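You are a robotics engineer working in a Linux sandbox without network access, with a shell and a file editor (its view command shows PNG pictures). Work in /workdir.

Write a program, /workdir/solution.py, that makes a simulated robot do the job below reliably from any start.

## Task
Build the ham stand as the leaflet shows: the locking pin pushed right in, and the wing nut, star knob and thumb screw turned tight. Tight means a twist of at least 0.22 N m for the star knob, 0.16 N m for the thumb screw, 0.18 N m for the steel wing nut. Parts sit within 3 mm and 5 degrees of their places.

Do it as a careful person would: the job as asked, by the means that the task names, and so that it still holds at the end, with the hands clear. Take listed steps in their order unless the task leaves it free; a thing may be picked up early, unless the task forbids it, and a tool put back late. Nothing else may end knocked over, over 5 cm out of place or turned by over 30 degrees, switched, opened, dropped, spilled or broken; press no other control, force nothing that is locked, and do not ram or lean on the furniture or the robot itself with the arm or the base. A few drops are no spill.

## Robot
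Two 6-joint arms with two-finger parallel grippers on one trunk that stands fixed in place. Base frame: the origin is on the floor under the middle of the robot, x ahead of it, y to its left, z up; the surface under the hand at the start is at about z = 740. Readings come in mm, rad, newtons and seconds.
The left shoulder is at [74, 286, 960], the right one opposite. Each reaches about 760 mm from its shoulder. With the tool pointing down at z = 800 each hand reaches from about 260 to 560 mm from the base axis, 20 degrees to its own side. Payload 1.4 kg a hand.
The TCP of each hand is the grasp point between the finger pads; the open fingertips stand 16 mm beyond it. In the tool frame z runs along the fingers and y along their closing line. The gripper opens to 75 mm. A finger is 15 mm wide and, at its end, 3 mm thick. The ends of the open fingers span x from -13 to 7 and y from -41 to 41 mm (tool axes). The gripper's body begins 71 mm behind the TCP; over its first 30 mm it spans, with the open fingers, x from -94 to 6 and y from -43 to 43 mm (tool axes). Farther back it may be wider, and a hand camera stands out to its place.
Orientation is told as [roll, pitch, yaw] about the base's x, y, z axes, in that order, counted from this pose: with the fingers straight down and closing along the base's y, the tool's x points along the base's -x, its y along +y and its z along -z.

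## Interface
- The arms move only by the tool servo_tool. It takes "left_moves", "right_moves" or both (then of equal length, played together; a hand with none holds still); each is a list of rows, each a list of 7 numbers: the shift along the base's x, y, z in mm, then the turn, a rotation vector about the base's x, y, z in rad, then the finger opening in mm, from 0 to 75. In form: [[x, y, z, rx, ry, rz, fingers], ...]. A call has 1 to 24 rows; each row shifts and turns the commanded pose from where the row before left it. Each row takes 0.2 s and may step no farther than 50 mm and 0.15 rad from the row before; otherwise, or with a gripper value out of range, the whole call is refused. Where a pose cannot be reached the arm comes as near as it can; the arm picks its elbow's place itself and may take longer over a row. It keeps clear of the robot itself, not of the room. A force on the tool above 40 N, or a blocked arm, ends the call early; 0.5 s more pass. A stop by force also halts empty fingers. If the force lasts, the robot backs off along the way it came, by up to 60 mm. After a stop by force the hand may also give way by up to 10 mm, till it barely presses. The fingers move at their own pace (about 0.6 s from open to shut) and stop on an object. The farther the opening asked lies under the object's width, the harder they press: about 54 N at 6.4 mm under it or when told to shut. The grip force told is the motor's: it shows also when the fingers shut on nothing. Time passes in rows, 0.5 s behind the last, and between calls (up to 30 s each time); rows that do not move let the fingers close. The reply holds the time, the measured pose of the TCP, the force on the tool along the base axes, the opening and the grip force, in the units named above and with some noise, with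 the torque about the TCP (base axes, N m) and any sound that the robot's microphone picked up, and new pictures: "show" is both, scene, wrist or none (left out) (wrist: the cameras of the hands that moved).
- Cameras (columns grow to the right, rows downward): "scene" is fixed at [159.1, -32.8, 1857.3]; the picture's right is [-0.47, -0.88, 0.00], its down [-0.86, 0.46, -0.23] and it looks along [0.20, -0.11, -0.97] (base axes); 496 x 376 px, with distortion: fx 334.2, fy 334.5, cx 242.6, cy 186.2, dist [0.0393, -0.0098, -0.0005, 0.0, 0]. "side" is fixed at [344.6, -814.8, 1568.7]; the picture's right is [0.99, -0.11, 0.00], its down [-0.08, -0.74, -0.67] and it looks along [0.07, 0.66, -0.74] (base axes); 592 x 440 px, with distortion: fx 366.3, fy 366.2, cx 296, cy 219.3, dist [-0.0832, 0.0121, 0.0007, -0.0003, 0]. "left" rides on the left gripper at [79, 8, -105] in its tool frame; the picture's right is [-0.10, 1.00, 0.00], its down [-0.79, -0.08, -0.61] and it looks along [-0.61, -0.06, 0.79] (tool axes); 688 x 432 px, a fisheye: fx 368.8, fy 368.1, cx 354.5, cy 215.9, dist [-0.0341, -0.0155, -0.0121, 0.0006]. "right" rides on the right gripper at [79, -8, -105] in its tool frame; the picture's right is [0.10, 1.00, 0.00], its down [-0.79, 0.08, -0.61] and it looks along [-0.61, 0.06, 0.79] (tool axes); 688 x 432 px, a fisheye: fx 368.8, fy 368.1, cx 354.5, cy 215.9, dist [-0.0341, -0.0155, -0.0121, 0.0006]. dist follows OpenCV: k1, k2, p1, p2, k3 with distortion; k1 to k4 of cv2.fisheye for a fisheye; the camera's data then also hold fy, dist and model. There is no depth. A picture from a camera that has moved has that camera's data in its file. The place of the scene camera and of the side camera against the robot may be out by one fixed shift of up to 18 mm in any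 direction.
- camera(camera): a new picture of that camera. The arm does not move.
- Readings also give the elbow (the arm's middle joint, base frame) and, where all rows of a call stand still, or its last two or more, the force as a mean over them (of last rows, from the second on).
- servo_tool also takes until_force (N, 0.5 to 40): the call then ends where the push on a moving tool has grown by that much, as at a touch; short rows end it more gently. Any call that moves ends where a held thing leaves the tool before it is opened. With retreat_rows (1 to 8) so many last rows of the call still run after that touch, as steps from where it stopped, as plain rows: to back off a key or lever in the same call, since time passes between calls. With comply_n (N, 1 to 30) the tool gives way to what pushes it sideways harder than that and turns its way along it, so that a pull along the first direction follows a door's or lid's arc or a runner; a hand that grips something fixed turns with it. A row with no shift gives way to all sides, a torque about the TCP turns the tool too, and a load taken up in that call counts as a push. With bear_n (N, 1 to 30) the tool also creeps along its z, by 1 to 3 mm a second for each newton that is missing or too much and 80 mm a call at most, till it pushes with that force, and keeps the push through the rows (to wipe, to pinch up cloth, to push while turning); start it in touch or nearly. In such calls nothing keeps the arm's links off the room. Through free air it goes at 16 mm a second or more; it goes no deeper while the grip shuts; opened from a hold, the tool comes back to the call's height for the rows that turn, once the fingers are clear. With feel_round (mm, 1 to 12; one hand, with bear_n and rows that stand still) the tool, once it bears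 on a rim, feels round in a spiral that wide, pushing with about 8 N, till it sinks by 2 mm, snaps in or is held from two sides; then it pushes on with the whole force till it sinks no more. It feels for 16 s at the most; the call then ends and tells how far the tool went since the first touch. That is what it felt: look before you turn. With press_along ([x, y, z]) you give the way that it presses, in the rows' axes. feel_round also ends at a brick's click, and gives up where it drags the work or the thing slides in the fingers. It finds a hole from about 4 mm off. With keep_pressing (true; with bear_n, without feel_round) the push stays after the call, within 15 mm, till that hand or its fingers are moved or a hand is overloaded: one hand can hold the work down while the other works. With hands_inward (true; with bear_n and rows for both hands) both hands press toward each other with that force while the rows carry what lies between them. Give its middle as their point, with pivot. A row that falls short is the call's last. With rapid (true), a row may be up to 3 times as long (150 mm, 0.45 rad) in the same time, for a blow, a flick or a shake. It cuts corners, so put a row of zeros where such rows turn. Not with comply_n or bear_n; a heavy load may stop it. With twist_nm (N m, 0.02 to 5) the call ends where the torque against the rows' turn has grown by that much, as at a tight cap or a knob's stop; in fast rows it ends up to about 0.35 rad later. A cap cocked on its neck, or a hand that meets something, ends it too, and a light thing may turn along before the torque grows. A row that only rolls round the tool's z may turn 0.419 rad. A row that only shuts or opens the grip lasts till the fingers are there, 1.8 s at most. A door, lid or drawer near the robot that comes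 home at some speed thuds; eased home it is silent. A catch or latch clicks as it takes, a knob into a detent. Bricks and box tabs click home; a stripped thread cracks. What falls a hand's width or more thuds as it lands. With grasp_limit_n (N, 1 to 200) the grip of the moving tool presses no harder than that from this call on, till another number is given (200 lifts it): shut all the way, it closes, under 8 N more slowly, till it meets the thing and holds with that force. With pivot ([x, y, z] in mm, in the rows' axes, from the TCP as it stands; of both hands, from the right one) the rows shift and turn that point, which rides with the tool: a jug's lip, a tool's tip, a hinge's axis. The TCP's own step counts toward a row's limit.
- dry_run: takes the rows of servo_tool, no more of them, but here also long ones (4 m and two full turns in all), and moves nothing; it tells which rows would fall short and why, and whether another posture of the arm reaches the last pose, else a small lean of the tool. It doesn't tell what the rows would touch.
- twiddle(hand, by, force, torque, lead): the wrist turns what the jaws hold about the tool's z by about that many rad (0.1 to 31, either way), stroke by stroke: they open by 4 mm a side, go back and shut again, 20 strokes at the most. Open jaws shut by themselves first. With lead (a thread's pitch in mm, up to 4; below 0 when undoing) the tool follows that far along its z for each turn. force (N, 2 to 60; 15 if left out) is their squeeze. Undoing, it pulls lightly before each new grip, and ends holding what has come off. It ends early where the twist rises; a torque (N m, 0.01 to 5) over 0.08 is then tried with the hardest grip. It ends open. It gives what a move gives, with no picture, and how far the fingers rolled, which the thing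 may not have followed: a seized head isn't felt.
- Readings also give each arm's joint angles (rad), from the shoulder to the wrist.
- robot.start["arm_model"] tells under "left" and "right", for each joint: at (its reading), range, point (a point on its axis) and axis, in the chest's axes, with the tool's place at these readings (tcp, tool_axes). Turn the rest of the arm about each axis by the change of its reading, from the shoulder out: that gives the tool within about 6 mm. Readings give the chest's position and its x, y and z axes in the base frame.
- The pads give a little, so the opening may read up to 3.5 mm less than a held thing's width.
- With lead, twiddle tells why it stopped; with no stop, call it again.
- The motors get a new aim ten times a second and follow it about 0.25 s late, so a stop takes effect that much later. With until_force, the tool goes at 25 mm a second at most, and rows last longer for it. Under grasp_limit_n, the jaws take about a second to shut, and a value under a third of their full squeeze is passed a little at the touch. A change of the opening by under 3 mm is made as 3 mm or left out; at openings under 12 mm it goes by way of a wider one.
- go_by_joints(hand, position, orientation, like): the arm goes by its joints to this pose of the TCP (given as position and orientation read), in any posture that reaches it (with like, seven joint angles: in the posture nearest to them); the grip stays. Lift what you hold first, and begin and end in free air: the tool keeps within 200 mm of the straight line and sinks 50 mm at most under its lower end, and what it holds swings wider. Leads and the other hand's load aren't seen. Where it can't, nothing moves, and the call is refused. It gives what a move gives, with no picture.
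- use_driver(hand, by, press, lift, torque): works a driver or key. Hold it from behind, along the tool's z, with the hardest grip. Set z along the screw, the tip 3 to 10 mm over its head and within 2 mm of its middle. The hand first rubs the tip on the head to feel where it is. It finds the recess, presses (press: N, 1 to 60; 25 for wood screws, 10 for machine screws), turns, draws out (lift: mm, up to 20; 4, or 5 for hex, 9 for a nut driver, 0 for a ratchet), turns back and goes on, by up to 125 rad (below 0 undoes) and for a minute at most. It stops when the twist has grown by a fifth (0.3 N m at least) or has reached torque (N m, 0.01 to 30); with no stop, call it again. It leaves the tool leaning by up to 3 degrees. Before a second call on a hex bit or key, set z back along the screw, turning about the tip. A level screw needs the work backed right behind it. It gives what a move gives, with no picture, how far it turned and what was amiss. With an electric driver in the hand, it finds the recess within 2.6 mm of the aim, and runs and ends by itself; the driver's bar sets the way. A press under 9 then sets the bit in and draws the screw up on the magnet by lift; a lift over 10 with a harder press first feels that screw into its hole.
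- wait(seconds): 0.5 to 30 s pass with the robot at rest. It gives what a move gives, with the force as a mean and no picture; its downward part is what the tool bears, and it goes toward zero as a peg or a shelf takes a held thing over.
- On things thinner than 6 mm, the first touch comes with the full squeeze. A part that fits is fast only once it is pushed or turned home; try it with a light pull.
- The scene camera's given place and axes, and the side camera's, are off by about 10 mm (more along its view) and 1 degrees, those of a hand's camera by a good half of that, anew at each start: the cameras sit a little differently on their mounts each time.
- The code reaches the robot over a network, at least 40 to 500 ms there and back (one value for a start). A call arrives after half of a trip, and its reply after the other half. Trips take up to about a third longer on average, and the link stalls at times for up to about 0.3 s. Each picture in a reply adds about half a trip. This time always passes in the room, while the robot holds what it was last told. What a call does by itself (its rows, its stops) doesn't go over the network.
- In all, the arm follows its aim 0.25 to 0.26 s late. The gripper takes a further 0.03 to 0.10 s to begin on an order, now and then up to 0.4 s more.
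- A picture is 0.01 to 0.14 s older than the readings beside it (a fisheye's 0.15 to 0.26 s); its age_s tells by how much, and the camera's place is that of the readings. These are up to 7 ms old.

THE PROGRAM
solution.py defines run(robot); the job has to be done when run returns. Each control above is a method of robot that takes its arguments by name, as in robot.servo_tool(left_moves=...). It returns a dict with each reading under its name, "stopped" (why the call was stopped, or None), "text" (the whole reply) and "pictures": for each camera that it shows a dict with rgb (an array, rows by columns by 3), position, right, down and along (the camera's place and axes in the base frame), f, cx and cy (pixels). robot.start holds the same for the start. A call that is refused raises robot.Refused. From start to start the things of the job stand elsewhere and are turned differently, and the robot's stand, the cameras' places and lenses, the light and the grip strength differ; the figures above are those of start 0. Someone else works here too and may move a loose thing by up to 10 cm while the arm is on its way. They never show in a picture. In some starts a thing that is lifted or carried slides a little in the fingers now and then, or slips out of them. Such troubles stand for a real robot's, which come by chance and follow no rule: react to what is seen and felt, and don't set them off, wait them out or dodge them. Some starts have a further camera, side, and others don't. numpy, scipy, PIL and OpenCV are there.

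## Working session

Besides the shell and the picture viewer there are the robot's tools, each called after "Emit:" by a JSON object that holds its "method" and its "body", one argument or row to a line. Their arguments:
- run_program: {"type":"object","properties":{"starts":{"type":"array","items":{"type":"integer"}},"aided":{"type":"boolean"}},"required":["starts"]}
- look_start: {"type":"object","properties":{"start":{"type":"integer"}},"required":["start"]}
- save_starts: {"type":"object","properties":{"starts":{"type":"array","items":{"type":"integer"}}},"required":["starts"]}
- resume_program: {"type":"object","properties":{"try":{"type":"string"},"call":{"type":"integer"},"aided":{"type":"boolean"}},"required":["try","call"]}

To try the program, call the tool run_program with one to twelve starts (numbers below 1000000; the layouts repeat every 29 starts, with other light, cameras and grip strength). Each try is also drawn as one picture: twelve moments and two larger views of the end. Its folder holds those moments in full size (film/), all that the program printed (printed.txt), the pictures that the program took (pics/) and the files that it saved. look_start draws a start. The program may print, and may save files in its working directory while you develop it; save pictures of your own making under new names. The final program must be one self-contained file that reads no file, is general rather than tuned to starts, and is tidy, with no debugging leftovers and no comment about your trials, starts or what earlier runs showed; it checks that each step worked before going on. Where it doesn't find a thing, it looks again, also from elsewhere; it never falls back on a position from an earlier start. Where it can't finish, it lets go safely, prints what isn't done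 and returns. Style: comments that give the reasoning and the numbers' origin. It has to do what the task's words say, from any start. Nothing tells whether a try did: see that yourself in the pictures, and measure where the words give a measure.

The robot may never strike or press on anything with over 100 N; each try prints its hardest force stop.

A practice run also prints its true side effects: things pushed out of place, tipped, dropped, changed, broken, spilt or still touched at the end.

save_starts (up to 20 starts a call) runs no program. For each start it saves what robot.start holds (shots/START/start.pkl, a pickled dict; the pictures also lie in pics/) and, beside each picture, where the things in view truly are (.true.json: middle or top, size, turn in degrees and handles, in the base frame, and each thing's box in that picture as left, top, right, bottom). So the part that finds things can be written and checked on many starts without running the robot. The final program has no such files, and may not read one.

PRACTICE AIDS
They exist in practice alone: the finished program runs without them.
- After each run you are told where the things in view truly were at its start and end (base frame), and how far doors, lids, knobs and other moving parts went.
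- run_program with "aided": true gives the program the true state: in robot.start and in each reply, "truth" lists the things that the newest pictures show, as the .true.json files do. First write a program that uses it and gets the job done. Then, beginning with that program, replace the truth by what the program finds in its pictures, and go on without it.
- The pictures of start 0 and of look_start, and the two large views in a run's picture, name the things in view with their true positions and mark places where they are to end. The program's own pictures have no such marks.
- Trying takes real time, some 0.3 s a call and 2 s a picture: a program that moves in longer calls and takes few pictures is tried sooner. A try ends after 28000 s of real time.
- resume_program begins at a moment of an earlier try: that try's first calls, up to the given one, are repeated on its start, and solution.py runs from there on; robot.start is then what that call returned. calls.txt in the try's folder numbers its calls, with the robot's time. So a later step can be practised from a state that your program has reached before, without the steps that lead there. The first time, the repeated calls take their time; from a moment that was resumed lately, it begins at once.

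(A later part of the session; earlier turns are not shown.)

```bash
cd /workdir; cat src/f_bench.py src/h_plans.py
```

```text
# ------------------------------------------------------------------ the bench

# Balls along an arm: shares of the five points that forward() gives, and radii.
LINK_SHARES = np.array([[1 - s, s, 0, 0, 0] for s in (0, 0.25, 0.5, 0.75)]
                       + [[0, 1 - s, s, 0, 0] for s in np.linspace(0, 1, 6)] + [[0, 0, 0, 1, 0], [0, 0, 0, 0, 1]])
LINK_RADII = np.array([45, 38, 38, 38, 45, 45, 45, 42, 40, 40, 42, 44])


class Bench:
    """Both arms and the things on the table: seeing them, and moving among them."""

    def __init__(self, robot):
        self.belief, self.things = Belief(), {}
        self.table = Frame(self.belief, None, np.eye(4), np.zeros(6))
        # Until the table is surveyed the hands stay above its tallest part and near the robot.
        self.floor, self.area = TABLE + 190, np.array([[150, -700], [900, 520]])
        self.left, self.right = self.arms = [Arm(robot, self.belief, name) for name in ("left", "right")]
        self.rng = np.random.default_rng(0)
        for arm in self.arms:
            self.find_mount(arm, View(robot.start["pictures"][arm.name]))

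    def other(self, arm):
        return self.right if arm is self.left else self.left

    def add(self, kind):
        if kind not in self.things:
            self.things[kind] = Thing(self.table, kind)
        return self.things[kind]

    # -- seeing

    def find_mount(self, arm, view):
        """The fingers in the picture tell how the camera sits on the hand."""
        seen = inv(arm.camera.local)
        slopes = -adjoint(arm.camera.local) @ arm.camera.slopes_in(arm)
        prior = self.belief.predict(slopes) + np.diag([0.3, 0.1, 0.3, 0.002, 0.002, 0.002]) ** 2
        fit = Fit(view, fingers(round(arm.opening, 1)), seen, prior, [(PALM, seen, 2)])
        if fit.support > 0.5:
            self.belief.learn(slopes, prior, fit.twist, fit.covariance)
        return fit

    def screens(self, arm, things):
        """What may hide some things from a hand's camera."""
        back = inv(arm.camera.pose)
        out = [(model, back @ hand.pose, margin) for hand, margin in ((arm, 0.8), (self.other(arm), 4))
               for model in (fingers(round(2 * hand.opening) / 2), PALM)]
        return out + [(other.model, back @ other.pose, -0.3) for other in self.things.values() if other not in things]

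    def fit(self, arm, view, thing, screens=None, turn=np.eye(4)):
        """Fits a thing together with what sits on it at a known place."""
        riders = [other for other in self.things.values() if other.parent is thing and other.doubt < 1.5]
        model = Group([(thing.model, np.eye(4))] + [(rider.model, rider.local) for rider in riders])
        seen = inv(arm.camera.pose) @ thing.pose @ turn
        slopes = adjoint(inv(turn)) @ thing.slopes_in(arm.camera)
        # No fit is better than the model and the lens: some 0.1 mm, and of the distance
        # 0.2 %, or as much as 0.3 mm are of the thing's size.
        middle = apply(seen, thing.model.middle)
        sight = seen[:3, :3].T @ middle
        floor = np.diag([0.1] * 3 + [0.1 / thing.model.radius] * 3) ** 2
        floor[:3, :3] += max(0.002, 0.3 / thing.model.radius) ** 2 * np.outer(sight, sight)
        carry = adjoint(pose(thing.model.middle))
        prior = self.belief.predict(slopes) + carry @ floor @ carry.T
        fit = Fit(view, model, seen, prior, screens or self.screens(arm, [thing, *riders]))
        fit.slopes, fit.prior = slopes, prior
        return fit

    def observe(self, arm, view, thing, least=None, screens=None, wary=False):
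        """Corrects the belief by a thing's edges in a new picture; tells whether they were there.

        If wary, a middling fit is tried again as though the thing had been nudged and the arm were farther off.
        """
        fit = self.fit(arm, view, thing, screens)
        if wary and fit.count > 8 and (fit.support < 0.6 or fit.surprise > 15):
            before = self.belief.covariance.copy()
            arm.shake(1, 1.5)
            thing.nudge()
            wide = self.fit(arm, view, thing, screens)
            if wide.support > 1.15 * fit.support + 2 / fit.count or fit.surprise > 15 and wide.evidence > fit.evidence + 3:
                fit = wide
            else:
                self.belief.covariance = before
        # A steel part shows a third of its edges or more, a wooden one half; a wrong pose finds about half as many.
        least = least or (0.36 if thing.kind.colour == "wood" else 0.26)
        found = fit.count > 8 and fit.support > least and fit.surprise < 40
        if found:
            self.belief.learn(fit.slopes, fit.prior, fit.twist, fit.covariance)
        return found

    def scan(self, arm, view, wanted):
        """Observes the stand as far as it is built, which steadies the view, and then the wanted things."""
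        parents, found = [thing.parent for thing in self.things.values()], {}
        stand = [thing for thing in self.things.values() if thing.kind is BOARD or thing in parents]
        for thing in sorted({*stand, *wanted}, key=lambda thing: (thing not in stand, -thing.model.radius)):
            found[thing] = self.observe(arm, view, thing, wary=thing in wanted)
        return all(found[thing] for thing in wanted)

    # -- keeping clear

    def clearance(self, arm, joints, opening, ignore=(), load=None, others=None):
        """The least gap in mm between the arm and anything else, for a stack of joint angles.

        load is (kind, pose in the tool) of a thing in the hand; others are the other arm's angles, if not its present ones.
        """
        tools, points = forward(arm.side, joints)
        balls = hand_balls(round(opening))
        if load:
            balls = np.vstack([balls, np.pad(apply(load[1], load[0].skin), ((0, 0), (0, 1)))])
        links = LINK_SHARES @ points
        centres = np.concatenate([apply(tools, balls[:, :3]), links[:, 4:]], axis=1)
        radii = np.r_[balls[:, 3], LINK_RADII[4:] + 8]
        x, y, z = np.moveaxis(centres, -1, 0)
        # The controller keeps the hand off the robot's stand, going by the motors' angles. Dry runs
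        # show what it avoids: the slab under the shoulders, the arms' feet and the pole.
        palm = apply(forward(arm.side, joints - arm.errors[:6])[0] - tools, [(0, 0, -90)])
        u, v, w = np.moveaxis(centres + palm, -1, 0)
        gaps = np.min([z - self.floor, self.area[1, 1] - 15 - y,  # the table, and the wall on its left
                       np.maximum(u - 169, w - 862), np.maximum(np.hypot(u - 60, abs(v) - 300) - 68, w - 1000),
                       np.maximum(u - 40, abs(v) - 90)], axis=0)
        obstacles = [(thing.model, thing.pose) for thing in self.things.values() if thing not in ignore and thing is not arm.held]
        other = self.other(arm)
        if other not in ignore:
            tool, points = forward(other.side, other.joints if others is None else others)
            obstacles.append((hand_body(round(other.opening) if others is None else 60), tool))
            spans = cdist(centres.reshape(-1, 3), LINK_SHARES @ points) - LINK_RADII - 10
            gaps = np.minimum(gaps, spans.min(axis=1).reshape(gaps.shape))
        low, high = centres.min(axis=(0, 1)) - 70, centres.max(axis=(0, 1)) + 70
        exact = np.full(len(tools), np.inf)
        for model, where in obstacles:
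            middle = apply(where, model.middle)
            if (middle > low - model.radius).all() and (middle < high + model.radius).all():
                near = (x - middle[0]) ** 2 + (y - middle[1]) ** 2 + (z - middle[2]) ** 2 < (model.radius + 30 + radii) ** 2
                if near.any():
                    gap = model.gap(apply(inv(where), centres[near]))
                    gaps[near] = np.minimum(gaps[near], gap)
                    # An edge can slip between the balls, so close calls are checked against the fingers' faces.
                    for k in np.unique(np.nonzero(near)[0][gap < 7]):
                        if (gaps[k] > radii).all():
                            edges = apply(inv(tools[k]) @ where, model.points)
                            edges = edges[(abs(edges - (-30, 0, -18)) < (45, opening / 2 + 30, 42)).all(axis=1)]
                            exact[k] = fingers(round(opening)).distance(edges).min(initial=exact[k])
        # The hand must also miss its own arm, up to the middle of the forearm.
        some = np.flatnonzero(radii[:len(balls)] > 18).tolist() + list(range(0, len(balls), 12))
        own = np.linalg.norm(centres[:, some, None] - links[:, None, :8], axis=-1) - radii[some, None] - LINK_RADII[:8]
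        return np.min([(gaps - radii).min(axis=1), exact - 1, own.min(axis=(1, 2)) + 10], axis=0)

    def route(self, arm, goal, opening):
        """Corners of a path in joint space that keeps 20 mm off, as far as its ends allow."""
        start = arm.joints
        load = (arm.held.kind, arm.held.local) if arm.held else None
        ends = self.clearance(arm, np.array([start, goal]), opening, load=load)
        lever = np.array([450, 450, 400, 250, 180, 100])

        def length(a, b):
            return np.linalg.norm((a - b) * lever, axis=-1)

        def free(a, b):
            joints = np.linspace(a, b, int(length(a, b) / 15) + 2)[1:]
            wanted = np.minimum(margin, np.minimum(ends[0] + margin / 130 * length(joints, start),
                                                   ends[1] + margin / 130 * length(joints, goal)) - 1.5)
            return all((self.clearance(arm, joints[k::3], opening, load=load) >= wanted[k::3]).all()
                       for k in range(min(3, len(joints))))

        trees, margin = [[[start]], [[goal]]], 20  # each node is the path from its root
        path = [start, goal] if free(start, goal) else None
        for attempt in range(400):
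            if path:
                break
            margin = np.interp(attempt, (60, 250), (20, 6))
            if attempt % 2:  # ways out of a narrow end lead mostly upward
                tree = trees[attempt // 2 % 2]
                tool = forward(arm.side, tree[self.rng.integers(len(tree))][-1])[0]
                aim = arm.solve(shifted(tool, self.rng.normal(50 * Z, 30)) @ pose(turn=self.rng.normal(0, 0.12, 3)))[0]
            else:            # and so do ways round: shoulder back, elbow open
                aim = start + self.rng.uniform(-0.1, 1.1) * (goal - start)
                aim += min(0.3 + attempt / 40, 2) * self.rng.normal([0, -0.25, -0.05, 0, 0, 0], 0.25)
                aim[1:4] -= 0 if attempt % 4 else (0.05, 0.15, -0.1)
            again, room = arm.solve(forward(arm.side, aim)[0])
            if room < 0.04 or abs(again - aim).max() > 1e-6:
                continue
            joined = []
            for tree in trees:
                for branch in sorted(tree, key=lambda nodes: length(nodes[-1], aim))[:2]:
                    if free(branch[-1], aim):
                        tree.append(branch + [aim])
                        joined.append(tree[-1])
                        break
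            if len(joined) == 2:
                path = joined[0] + joined[1][-2::-1]
        if not path:
            raise Trouble(f"the {arm.name} arm finds no free way")
        for k in range(len(path) - 2, 0, -1):
            if free(path[k - 1], path[k + 1]):
                del path[k]
        return path

    def travel(self, arm, goal, opening=None):
        """Goes to link angles by a free way."""
        for _ in range(3):
            corners = self.route(arm, goal, max(arm.opening, opening or 0))
            path = []
            for a, b in zip(corners, corners[1:]):
                # Short first and last steps keep the arm from swinging wide.
                count = int(abs(b - a).max() / 0.08) + 3
                shares = np.linspace(0, 1, count + 1)[1:]
                path += list(a + (b - a) * (0.15 * shares + 0.85 * shares ** 2 * (3 - 2 * shares))[:, None])
            if not arm.follow(path, opening) and abs(arm.joints - goal).max() < 0.06:
                return
            arm.relax()
        raise Trouble(f"the {arm.name} arm is stopped on its way")


# ------------------------------------------------------------------ choosing grasps

BACK = pose((0, 0, -40))  # the open hand comes and goes along its fingers, from this far
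LIFT = 45 * Z             # enough to draw the ring and the screw out of the holder


class Grasp:
    """The tool's pose in a part's frame, the width that it holds and how far it opens to take it."""

    def __init__(self, tool, width, depth, play, skew=0.0, cost=0.0):
        self.tool, self.width, self.depth, self.skew, self.cost = tool, width, depth, skew, cost
        self.opening = min(round(width + play + 45 * skew), OPEN)

    def holds(self, opening):
        """Whether shut fingers stand this far apart on the part. Their pads give a little."""
        return max(self.width - 5, 0.4) < opening < self.width + 2.5 + 30 * self.skew


@functools.lru_cache(maxsize=None)
def grasps(kind, skew=0.0):
    """All ways to hold a part. Skewed ones only serve to fetch a part that lies badly."""
    out = []
    for middle, axis, width in kind.pinches:
        across = unit(np.cross(axis, np.cross(X if abs(axis[2]) > 0.7 else Z, axis)))
        turns = [rot(skew * rot(axis * angle * DEG) @ across) for angle in range(0, 360, 45)]
        # The pads grip near their tips: the part lies 5 to 12 mm beyond the TCP.
        depths = [(5, 16, 0), (9, 16, 0.15), (12, 16 if width > 10 else 8, 0.6)]
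        for turn, (depth, play, cost), sign, angle in itertools.product(
                turns if skew else turns[:1], depths, (1, -1), np.arange(0, 360, 7.5)):
            along = rot(axis * angle * DEG) @ across
            axes = turn @ np.column_stack([np.cross(sign * axis, along), sign * axis, along])
            grasp = Grasp(pose(middle - depth * axes[:, 2], axes), width, depth, play, skew,
                          cost + norm(middle - kind.model.middle) / 50 + 4 * skew)
            wide = hand_balls(grasp.opening)
            balls = np.vstack([wide, wide + (0, 0, -20, 0), wide if skew else hand_balls(round(width + 4))])
            if (kind.model.gap(apply(grasp.tool, balls[:, :3])) - balls[:, 3]).min() > 0:
                out.append(grasp)
    return out


@functools.lru_cache(maxsize=None)
def pokes():
    """All ways to set the shut fingertips on the end of the pin's head. The straighter, the stiffer the arm."""
    out = []
    for axes in Rotation.random(3000, 0).as_matrix():
        tool = pose((0, -25.7, 0) - axes @ (2, 0, 16), axes)
        points = apply(tool, hand_balls(0)[:, :3])
        beyond = points[(abs(points[:, [0, 2]]) < 11).all(axis=1), 1].max() + 25.7
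        if axes[2, 2] < 0 and beyond < 6:
            out.append(Grasp(shifted(tool, -beyond * Y), 0, 16, 0, cost=2 * (1 - axes[1, 2])))
    return out


class Planner:
    """Weighs grasps by how well the arms reach them and how free the hand stays."""

    def __init__(self, bench):
        self.bench, self.rng = bench, bench.rng

    def costs(self, arm, thing, tools, openings, shift):
        """The cost of holding a thing at each tool pose, of moving it by shift and of coming or leaving empty.

        openings has two columns: the fingers open, and shut on the thing.
        """
        joints, room = arm.solve(np.array([tools, tools @ BACK, shifted(tools, shift)]))
        room = room.min(axis=0)
        gaps, ignore = np.where(room > 0.04, np.inf, 0), (thing, self.bench.other(arm))
        for stage, shut in ((0, 0), (1, 0), (2, 1), (0, 1)):
            for opening in np.unique(openings[:, shut]):
                index = np.flatnonzero((openings[:, shut] == opening) & (gaps > 0.9))
                if len(index):
                    gaps[index] = np.minimum(gaps[index], self.bench.clearance(arm, joints[stage, index], opening, ignore))
        return np.where(gaps > 0.9, 0.1 / room.clip(0.04) + 1.5 / gaps.clip(0.9), np.inf)

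    def table(self, arm, thing, holds, poses, shift, allowed=True):
        """Costs for each pose of the thing (rows) and each of some grasps (columns)."""
        tools, openings = np.array([grasp.tool for grasp in holds]), np.array([(grasp.opening, grasp.width) for grasp in holds])
        out = np.full((len(poses), len(holds)), np.inf)
        rows, columns = np.nonzero(np.broadcast_to(allowed, out.shape))
        for first in range(0, len(rows), 3000):
            i, j = rows[first:first + 3000], columns[first:first + 3000]
            out[i, j] = self.costs(arm, thing, np.array(poses)[i] @ tools[j], openings[j], shift)
        return out

    def spots(self, thing):
        """Free places on the table, in all safe ways of lying, in random order."""
        bench, kind = self.bench, thing.kind
        for _ in range(20000):
            rest = kind.stands[self.rng.integers(len(kind.stands))]
            place = self.rng.uniform((bench.area[0, 0] + 30, -480, 0), (600, 450, 0))
            where = yawed(self.rng.uniform(0, 2 * np.pi), place) @ shifted(rest, -apply(rest, kind.model.middle) * (1, 1, 0))
            skin = apply(where, kind.skin)
            if (skin[:, :2] > bench.area[0] + 20).all() and (skin[:, :2] < bench.area[1] - 20).all() and all(
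                    other.model.distance(apply(inv(other.pose), skin)).min() > 25
                    for other in bench.things.values() if other is not thing):
                yield where

    def draw(self, costs):
        """A random index, the likelier the cheaper."""
        return np.argmin(costs - self.rng.gumbel(size=len(costs)) * 0.7)

    def meeting(self, thing, giver, given, taken):
        """The cost and the thing's pose of a hand-over between two grasps."""
        bench, taker = self.bench, self.bench.other(giver)
        for one, two in ((given, taken), (taken, given)):
            balls = hand_balls(one.opening)
            balls = np.vstack([balls, balls + (0, 0, -20, 0)])
            if (hand_body(two.opening).gap(apply(inv(two.tool) @ one.tool, balls[:, :3])) - balls[:, 3]).min() < 6:
                return np.inf, None
        poses = np.tile(np.eye(4), (400, 1, 1))
        poses[:, :3, :3] = Rotation.random(400, self.rng).as_matrix()
        poses[:, :3, 3] = self.rng.uniform((300, -120, 860), (500, 120, 1050), (400, 3))
        ends = [(giver, given), (taker, taken)]
        room = np.min([arm.solve(poses @ grasp.tool @ back)[1] for arm, grasp in ends for back in (np.eye(4), BACK)], axis=0)
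        for k in np.argsort(-room)[:4]:
            if room[k] > 0.15:
                joints = {arm: arm.solve(poses[k] @ grasp.tool @ np.array([np.eye(4), BACK]))[0] for arm, grasp in ends}
                if all(bench.clearance(arm, joints[arm], grasp.opening, (thing, bench.other(arm)), (thing.kind, inv(grasp.tool))).min() > 25
                       and bench.clearance(arm, joints[arm], grasp.opening, (thing,), others=joints[bench.other(arm)][0]).min() > 3
                       for arm, grasp in ends):
                    return 0.2 / room[k], poses[k]
        return np.inf, None

    def choose(self, thing, ends):
        """The next leg toward a goal, where ends holds each arm's cost of each grasp there.

        Gives the hand and the grasp to take the thing with, the pose to bring it to
        if that grasp does not do for the goal, and the other hand's grasp if it takes over there.
        """
        arms, holds = self.bench.arms, grasps(thing.kind)
        ends = {arm: ends[arm] + [grasp.cost for grasp in holds] for arm in arms}
        legs = [(np.inf,)]
        for skew in (0.0, 12 * DEG, 24 * DEG, 36 * DEG):
            firsts = grasps(thing.kind, skew) if skew else holds
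            starts = {arm: self.table(arm, thing, firsts, [thing.pose], LIFT)[0] for arm in arms}
            for arm in () if skew else arms:
                total = starts[arm] + ends[arm]
                legs.append((total.min(), arm, holds[total.argmin()], None, None))
            starts = {arm: costs + [grasp.cost for grasp in firsts] for arm, costs in starts.items() if costs.min() < np.inf}
            for count, spot in enumerate(itertools.islice(self.spots(thing), 300 if starts else 0)):
                # A second grip costs 3; the longer the search, the less it asks.
                if min(leg[0] for leg in legs) < 4 + count / 25:
                    break
                for arm, costs in starts.items():
                    taker = self.bench.other(arm)
                    if not skew and ends[taker].min() < np.inf:
                        i, j = self.draw(costs), self.draw(ends[taker])
                        cost, where = self.meeting(thing, arm, holds[i], holds[j])
                        legs.append((3.5 + (costs[i] + cost + ends[taker][j]) / 2, arm, holds[i], where, holds[j]))
                    if skew and spot[2, :3] @ thing.pose[2, :3] < 0.99:
                        continue  # a skewed grip is too loose to turn the part over
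                    total = costs + self.table(arm, thing, firsts, [spot], LIFT, costs < np.inf)[0]
                    if total.min() < np.inf:
                        rest = min((ends[hand] + self.table(hand, thing, holds, [spot], LIFT, ends[hand] < np.inf)[0]).min()
                                   for hand in arms)
                        # If no grip leads on from there, the part is at least brought within good reach.
                        rest = min(rest, 22 + norm(spot[:2, 3] - (330, 0)) / 100)
                        legs.append((3 + (total.min() + rest) / 2, arm, firsts[total.argmin()], spot, None))
            if starts:
                break
        best = min(legs, key=lambda leg: leg[0])
        if best[0] == np.inf:
            raise Trouble(f"no hand can take the {thing.kind.name}")
        self.cost = best[0]
        return best[1:]
```

```bash
cd /workdir; cat src/i_hands.py src/j_fitting.py src/k_threads.py src/l_job.py
```

```text
# ------------------------------------------------------------------ taking and putting

class Hands:
    """Takes, carries and sets down parts, looking before each step."""

    def __init__(self, finder):
        self.finder, self.bench = finder, finder.bench
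        self.planner = Planner(self.bench)

    def go(self, arm, tool, opening=None):
        joints, room = arm.solve(tool)
        if room < 0.01:
            raise Trouble(f"the {arm.name} arm does not reach")
        self.bench.travel(arm, joints, opening)

    def watch(self, arm, *things):
        """Looks at what the hand holds and at some more things; tells whether these were in their places."""
        view = arm.look()
        if arm.held:
            self.check_grip(arm, view)
        return self.bench.scan(arm, view, things)

    def check_grip(self, arm, view):
        """A held part may have slid or swung between the pads, or be gone."""
        thing = arm.held
        if not arm.grip.holds(min(arm.opening, arm.grip.width)):
            arm.held = None
            thing.put(self.bench.table, thing.pose, np.full(6, 1.0))
            raise Trouble(f"the {thing.kind.name} has left the hand")
        thing.nudge(0.2)
        self.bench.observe(arm, view, thing, wary=True)

    def close_on(self, arm, thing, grasp):
        self.go(arm, thing.pose @ grasp.tool @ BACK, grasp.opening)
        for back, within in ((16, 2), (0, 1)):
            if not self.watch(arm, thing):
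                raise Trouble(f"the {thing.kind.name} is not where it was")
            arm.settle(thing.pose @ grasp.tool @ pose(-back * Z), within, grasp.depth * Z)
        arm.clasp(0)
        arm.grip = grasp
        if not grasp.holds(arm.opening):
            raise Trouble(f"the grip on the {thing.kind.name} is {arm.opening} mm wide")

    def take(self, arm, thing, grasp):
        self.close_on(arm, thing, grasp)
        # The pads centre the part and square it to themselves.
        sigma = np.array([1, 0.3, 1, 0.02, 0.04, 0.02]) + grasp.skew * np.array([3, 3, 3, 0.5, 0.5, 0.5])
        thing.put(arm, arm.pose @ inv(grasp.tool), sigma, arm.pose @ pose(grasp.depth * Z))
        arm.held = thing
        arm.friction.blur(20)
        giver = self.bench.other(arm)
        if giver.held is thing:
            self.let_go(giver)
            self.finder.park(giver)
        else:
            arm.follow(arm.line(shifted(arm.pose, LIFT), 6))
        self.watch(arm)

    def let_go(self, arm):
        """Opens the hand at ease and draws it back along its fingers."""
        arm.relax()
        arm.clasp(arm.grip.opening)
        arm.held = None
        arm.friction.blur(20)
        arm.follow(arm.line(arm.pose @ BACK, 5))

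    def set_down(self, arm, spot):
        thing, table = arm.held, self.bench.table
        local = inv(table.pose) @ spot

        def tool(height):
            return shifted(table.pose @ local, height * Z) @ inv(thing.local)
        self.go(arm, tool(LIFT[2]))
        self.watch(arm, *self.landmarks(arm))
        arm.settle(tool(8), 1.5)
        arm.follow(arm.line(tool(-3), 2), free=False)
        thing.lay(table.pose @ local, 3, 4 / thing.model.radius)
        self.let_go(arm)
        self.watch(arm, thing)

    def landmarks(self, arm):
        return [self.bench.things[BOARD]]

    def fetch(self, thing, ends):
        """Gets a thing into a hand with a grasp that does for its goal; gives that hand."""
        for _ in range(4):
            arm, grasp, where, taken = self.planner.choose(thing, ends)
            self.finder.park(self.bench.other(arm))
            self.take(arm, thing, grasp)
            if where is None:
                return arm
            if taken:
                self.go(arm, where @ inv(thing.local))
                self.watch(arm)
                self.take(self.bench.other(arm), thing, taken)
                return self.bench.other(arm)
            self.set_down(arm, where)
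        raise Trouble(f"the {thing.kind.name} does not get into a good grip")


# ------------------------------------------------------------------ fitting

class Joint:
    """Where a part belongs on its host.

    seat is its pose there, out the way out and tip the point of it that meets
    the host first. Heights count from the seat: at hover it is clear of the host,
    at stroke it meets the hole's mouth, from leave on it stays by itself and
    at thread it slides no farther. tight is the twist that a thread needs.
    """

    def __init__(self, kind, host, seat, stroke, out=Z, tip=(0, 0, 0), hover=0, leave=0, thread=0, tight=0):
        self.kind, self.host, self.seat, self.out, self.tip = kind, host, pose(seat), out, np.array(tip)
        self.hover, self.stroke, self.leave, self.thread = max(hover, stroke + 12), stroke, max(leave, thread), thread
        self.tight = tight


class Fitting:
    """Puts one part onto its host."""

    def __init__(self, hands, joint):
        self.hands, self.finder, self.bench, self.joint = hands, hands.finder, hands.bench, joint
        self.thing, self.host = self.bench.things[joint.kind], self.bench.things[joint.host]
        self.arm, self.helper, self.turn = None, None, np.eye(4)

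    @property
    def out(self):
        return self.host.pose[:3, :3] @ self.joint.out

    def place(self, height, turn=None):
        return self.host.pose @ shifted(self.joint.seat, height * self.joint.out) @ (self.turn if turn is None else turn)

    def tool(self, height):
        return self.place(height) @ inv(self.thing.local)

    def offset(self):
        """How far the part's tip is out of its seat, and how far aside."""
        miss = apply(self.thing.pose, self.joint.tip) - apply(self.place(0), self.joint.tip)
        return miss @ self.out, norm(np.cross(miss, self.out))

    def tables(self):
        """Each arm's costs of fitting the part, for each of its like turns and each grasp."""
        joint, holds, out = self.joint, grasps(self.joint.kind), {}
        tools = np.array([[self.place(joint.stroke, turn) @ grasp.tool for grasp in holds] for turn in joint.kind.same])
        for arm in self.bench.arms:
            # A camera behind the hole's mouth is of little help, and one straight over it sees no height.
            facing = unit((tools @ arm.camera.local)[..., :3, 3] - apply(self.place(joint.stroke), joint.tip)) @ self.out
            # The part may sit some mm off in the grip. A grip that has to leave it half way costs 4 more.
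            out[arm] = np.interp(facing, (0, 0.4, 0.82, 1), (5, 0, 0, 1.5)) + np.min([
                4 * (lowest > joint.thread) + self.hands.planner.table(
                    arm, self.thing, holds, [self.place(lowest, turn) for turn in joint.kind.same], self.out * (joint.hover - lowest))
                for lowest in {max(height - 4, 0) for height in (joint.thread, joint.leave)}], axis=0)
        return out

    def bring(self):
        """Fetches the part and holds it over its place."""
        joint, tables = self.joint, self.tables()
        if min(costs.min() for costs in tables.values()) == np.inf:
            raise Trouble(f"no hand reaches the place of the {joint.kind.name}")
        self.arm = self.hands.fetch(self.thing, {arm: costs.min(axis=0) for arm, costs in tables.items()})
        self.turn = joint.kind.same[tables[self.arm][:, grasps(joint.kind).index(self.arm.grip)].argmin()]
        self.hands.go(self.arm, self.tool(joint.hover))

    def call_helper(self, height):
        """The other hand's camera looks on from the side."""
        helper, skin = self.bench.other(self.arm), self.joint.kind.skin
        points = apply(self.place(height), skin[np.linalg.norm(skin - self.joint.tip, axis=1) < 30])
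        cost, joints = self.finder.viewpoints(helper, points, [self.arm.camera.pose[:3, 3]], 30 * DEG, (self.thing,), 35)
        note('helper cost', cost)
        self.helper = None
        if joints is not None:
            with contextlib.suppress(Trouble):
                self.bench.travel(helper, joints, 0)
                self.helper = helper

    def watch(self):
        """Both cameras look at the part and its host."""
        for arm in filter(None, (self.arm, self.helper)):
            self.hands.watch(arm, self.host, *[self.thing] * (arm.held is None))

    def aim(self, gap, within):
        self.arm.settle(self.tool(self.joint.stroke + gap), within, apply(self.thing.local, self.joint.tip), self.out)

    def advance(self, height, radius):
        self.arm.wiggle(self.tool(height), self.out, radius, apply(self.thing.local, self.joint.tip))

    def enter(self, depth=2.5):
        """Gets the part's tip at least so deep onto its host."""
        arm, stroke = self.arm, self.joint.stroke
        for attempt in range(10):
            self.aim(8, 2)
            self.watch()
            arm.follow(arm.line(self.tool(stroke + 4), 1))  # all joints take up the way in, and show their friction
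            self.aim(3, 0.8)
            note('  aimed', np.round(self.offset(), 1))
            # The arm is soft: 6 mm too far press with about 2 N.
            self.advance(stroke - depth - 4, 1.5 + 0.3 * attempt)
            self.watch()
            height, aside = self.offset()
            note('enter', attempt, round(height - stroke, 1), round(aside, 1))
            if height < stroke - depth and aside < 2.5:
                return
            arm.follow(arm.line(self.tool(stroke + 8), 3))
        raise Trouble(f"the {self.joint.kind.name} does not go on")

    def lowest(self):
        """How far in the hand can lead the part, the way it has come to hold it."""
        grip, heights = self.arm.grip, np.linspace(self.joint.leave, self.joint.thread, 20)
        costs = self.hands.planner.costs(self.arm, self.thing, np.array([self.tool(height) for height in heights]),
                                         np.tile((grip.opening, grip.width), (20, 1)), 0 * Z)
        return heights[np.minimum.accumulate(costs < np.inf)].min(initial=self.joint.leave)

    def sink(self):
        """Leads the part on to its seat, backing off a little where it catches."""
        caught, lowest = 0, self.lowest()
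        while caught < 5:
            height = self.offset()[0]
            aim = max(height - 12, lowest - 4)
            if caught:
                self.arm.follow(self.arm.line(self.tool(height + 2), 2), free=False)
            self.advance(aim, 1 + 0.5 * caught)
            if aim < lowest or self.offset()[0] > aim + 4:
                self.watch()
                note('sink', caught, np.round(self.offset(), 1), 'lowest', lowest)
                if self.offset()[0] < lowest + 2.2:
                    return
                caught += self.offset()[0] > height - 2
        if self.offset()[0] > lowest + 3.7:  # less may be the pictures' error
            raise Trouble(f"the {self.joint.kind.name} does not go home")

    def release(self):
        self.arm.relax()
        height = np.clip(self.offset()[0], self.joint.thread, self.joint.leave)
        self.turn = np.eye(4)  # all its like turns are the same thing, and its own riders count from this one
        self.thing.put(self.host, self.place(height), [0.4, 0.4, 0.4, 0.008, 0.008, 0.008])
        self.hands.let_go(self.arm)
        self.watch()


class Pinning(Fitting):
    """The pin goes in level, beside the upright. Where no grip can follow it all the way, the fingertips push it home."""

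    def push(self):
        height, square = self.offset()[0], np.eye(4)
        options = [(cost + poke.cost, arm, poke) for arm in self.bench.arms for poke, cost in zip(
            pokes(), self.hands.planner.table(arm, self.thing, pokes(), [self.place(0, square)], self.out * (height + 15))[0])]
        cost, arm, poke = min(options, key=lambda option: option[0])
        if cost == np.inf:
            raise Trouble("no finger reaches the locking pin")
        if arm is not self.arm:
            self.finder.park(self.bench.other(arm))
            self.arm, self.helper = arm, None

        def tool(height):
            return self.place(height, square) @ poke.tool

        def tip():
            return (apply(arm.pose, 16 * Z) - apply(tool(0), 16 * Z)) @ self.out
        self.hands.go(arm, tool(height + 15), 0)
        self.watch()
        arm.settle(tool(self.offset()[0] + 6), 1, 16 * Z, self.out)
        for _ in range(8):
            # The pin slides under 2 N; from 6 N on the whole stand does.
            before = tip()
            arm.follow(arm.line(tool(max(before - 12, -3)), 2), free=False, lead=arm.strain(-2 * self.out))
            note('  push', round(before, 1), round(tip(), 1), arm.force)
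            if tip() < -1 or before - tip() < 0.5:
                break
        self.thing.local = shifted(self.thing.local, self.joint.out * (np.clip(tip(), 0, height) - self.offset()[0]))
        self.thing.blur([0.1, 2, 0.1, 0.003, 0.2, 0.003])
        self.host.blur([1, 3, 0, 0, 0, 0.015])
        arm.follow(arm.line(tool(tip() + 15), 3))
        self.watch()


# ------------------------------------------------------------------ threads

class Screwing(Fitting):
    """Turns a part down its thread, stroke by stroke. Its angle counts from its host's x; it falls as the part tightens."""

    LENGTH = 6 * 2 * np.pi  # from where a thread takes to its seat; measured, and the same for all three

    def __init__(self, hands, joint):
        super().__init__(hands, joint)
        self.turned, level = 0.0, joint.kind.pinches[0][0][2]
        # Grips on the part's widest level, from above or aside.
        self.holds = [grasp for grasp in grasps(joint.kind)
                      if grasp.depth == 5 and grasp.tool[2, 2] < 0.01 and abs(apply(grasp.tool, 5 * Z)[2] - level) < 1]

    def angle(self):
        return heading((inv(self.host.pose) @ self.thing.pose)[:3, 0])

    def after(self, turn):
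        """The part's pose after so much more of a turn."""
        return self.place(self.joint.thread * max(1 - (self.turned + turn) / self.LENGTH, 0), yawed(self.angle() - turn))

    def runs(self, arm):
        """For each grip, how far the arm can turn the part from where it is, and let go."""
        runs = np.full(len(self.holds), -np.inf)
        for turn in np.arange(0, 3.7, 0.1):
            going = (runs > turn - 0.15) | (turn == 0)
            runs[self.hands.planner.table(arm, self.thing, self.holds, [self.after(turn)], 0 * Z, going)[0] < 3] = turn
        return runs

    def torque(self, way):
        """The twist in N m with which the part resists, from the motors' lag beyond their friction.

        The arm is soft, so forces and tilting torques stay small; knowing that takes out most of the friction's scatter.
        """
        arm = self.arm
        slopes = adjoint(inv(self.thing.pose) @ arm.pose) @ jacobian(arm.side, arm.joints) * np.c_[[1e-3] * 3 + [1] * 3]
        slopes, prior = slopes.T / arm.STIFFNESS[:, None], np.diag([1.2, 1.2, 1.5, 0.1, 0.1, 1]) ** 2
        lag = arm.command - arm.motors - arm.friction.lag(arm.motors, way)
        idle = (way == 0) * (arm.friction.lag(arm.motors, 1) - arm.friction.lag(arm.motors))
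        noise = np.diag(1.5 * Friction.SCATTER + 0.5 * idle) ** 2
        return -(prior @ slopes.T @ np.linalg.solve(slopes @ prior @ slopes.T + noise, lag))[5]

    def grip(self):
        """Takes hold for the longest stroke, upright and by the same hand if it can; gives the stroke's length."""
        options = [(min(run, 3.3) - 0.5 * grasp.tool[2, 2] - grasp.cost + 0.6 * (arm is self.arm), run, arm, grasp)
                   for arm in self.bench.arms for grasp, run in zip(self.holds, self.runs(arm)) if run > 0.15]
        if not options:
            raise Trouble(f"no hand can turn the {self.joint.kind.name}")
        _, run, self.arm, grasp = max(options, key=lambda option: option[0])
        self.finder.park(self.bench.other(self.arm))
        self.hands.close_on(self.arm, self.thing, grasp)
        note('stroke', self.arm.name, round(run / DEG), 'lean', round(np.arccos(-grasp.tool[2, 2]) / DEG), 'op', self.arm.opening, round(self.turned / 2 / np.pi, 2), np.round(self.offset(), 1))
        return run

    def stroke(self):
        """Turns the part as far as one grip goes; tells whether it has come tight."""
        run = self.grip()
        arm, grip, asked, got, twists = self.arm, inv(self.after(0)) @ self.arm.pose, 0.0, 0.0, [0.0]
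        # The running thread and the estimate's scatter take up to 0.17 N m; two readings in a row must pass the mark.
        mark, tight = self.joint.tight + 0.17, False
        while asked < run - 0.03 and not tight:
            # On its seat the twist grows by 0.7 to 1.4 N m a rad, so the steps there are short.
            step = np.clip(self.LENGTH - 1 - self.turned, 0.12, 0.9 if twists[-1] < mark else 0.12)
            turns = np.linspace(asked, min(asked + step, run), int(step / 0.1) + 3)[1:]
            path, asked = arm.through([self.after(turn - got) @ grip for turn in turns]), turns[-1]
            way = arm.commands(path)[1]
            stopped = arm.follow(path, free=False)
            turn = -heading((inv(self.after(0)) @ arm.pose @ inv(grip))[:3, 0])
            self.thing.put(self.host, self.after(turn), [0.05, 0.05, 0.1, 0.002, 0.002, 0.08])
            self.turned, got = self.turned + turn, got + turn
            if stopped or not arm.grip.holds(arm.opening):
                break
            twists.append(self.torque(way))
            tight = min(twists[-2:]) > mark + 0.4 * (self.turned < self.LENGTH - 0.5)
        note('   ', np.round(twists[1:], 2), arm.opening)
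        self.hands.let_go(arm)
        return tight

    def tighten(self):
        self.helper = None
        self.thing.put(self.host, self.after(0), [0.1, 0.1, 0.1, 0.002, 0.002, 0.08])
        while not self.stroke():
            if self.turned > self.LENGTH + 2 * np.pi:
                raise Trouble(f"the {self.joint.kind.name} does not come tight")


# ------------------------------------------------------------------ the job

JOINTS = [Joint(REST, BOARD, (-150, 0, 24), 18, tip=(82, 0, 0)),
          Joint(NUT, BOARD, (-68, 0, 27), 15, thread=6, tight=0.18),
          Joint(POST, BOARD, (150, 0, 24), 40),
          Joint(PIN, BOARD, (150, -34.8, 44.5), 60.3, -Y, tip=(0, 60.3, 0), leave=37),
          Joint(ARM, POST, (0, 0, 150), 19.5, hover=45),
          Joint(KNOB, POST, (0, 0, 170), 15, thread=7.5, tight=0.22),
          Joint(RING, ARM, (-80, 0, 20), 19, tip=(0, 0, -19)),
          Joint(SCREW, RING, (0, 0, 48), 38, thread=7.5, tight=0.16)]
```

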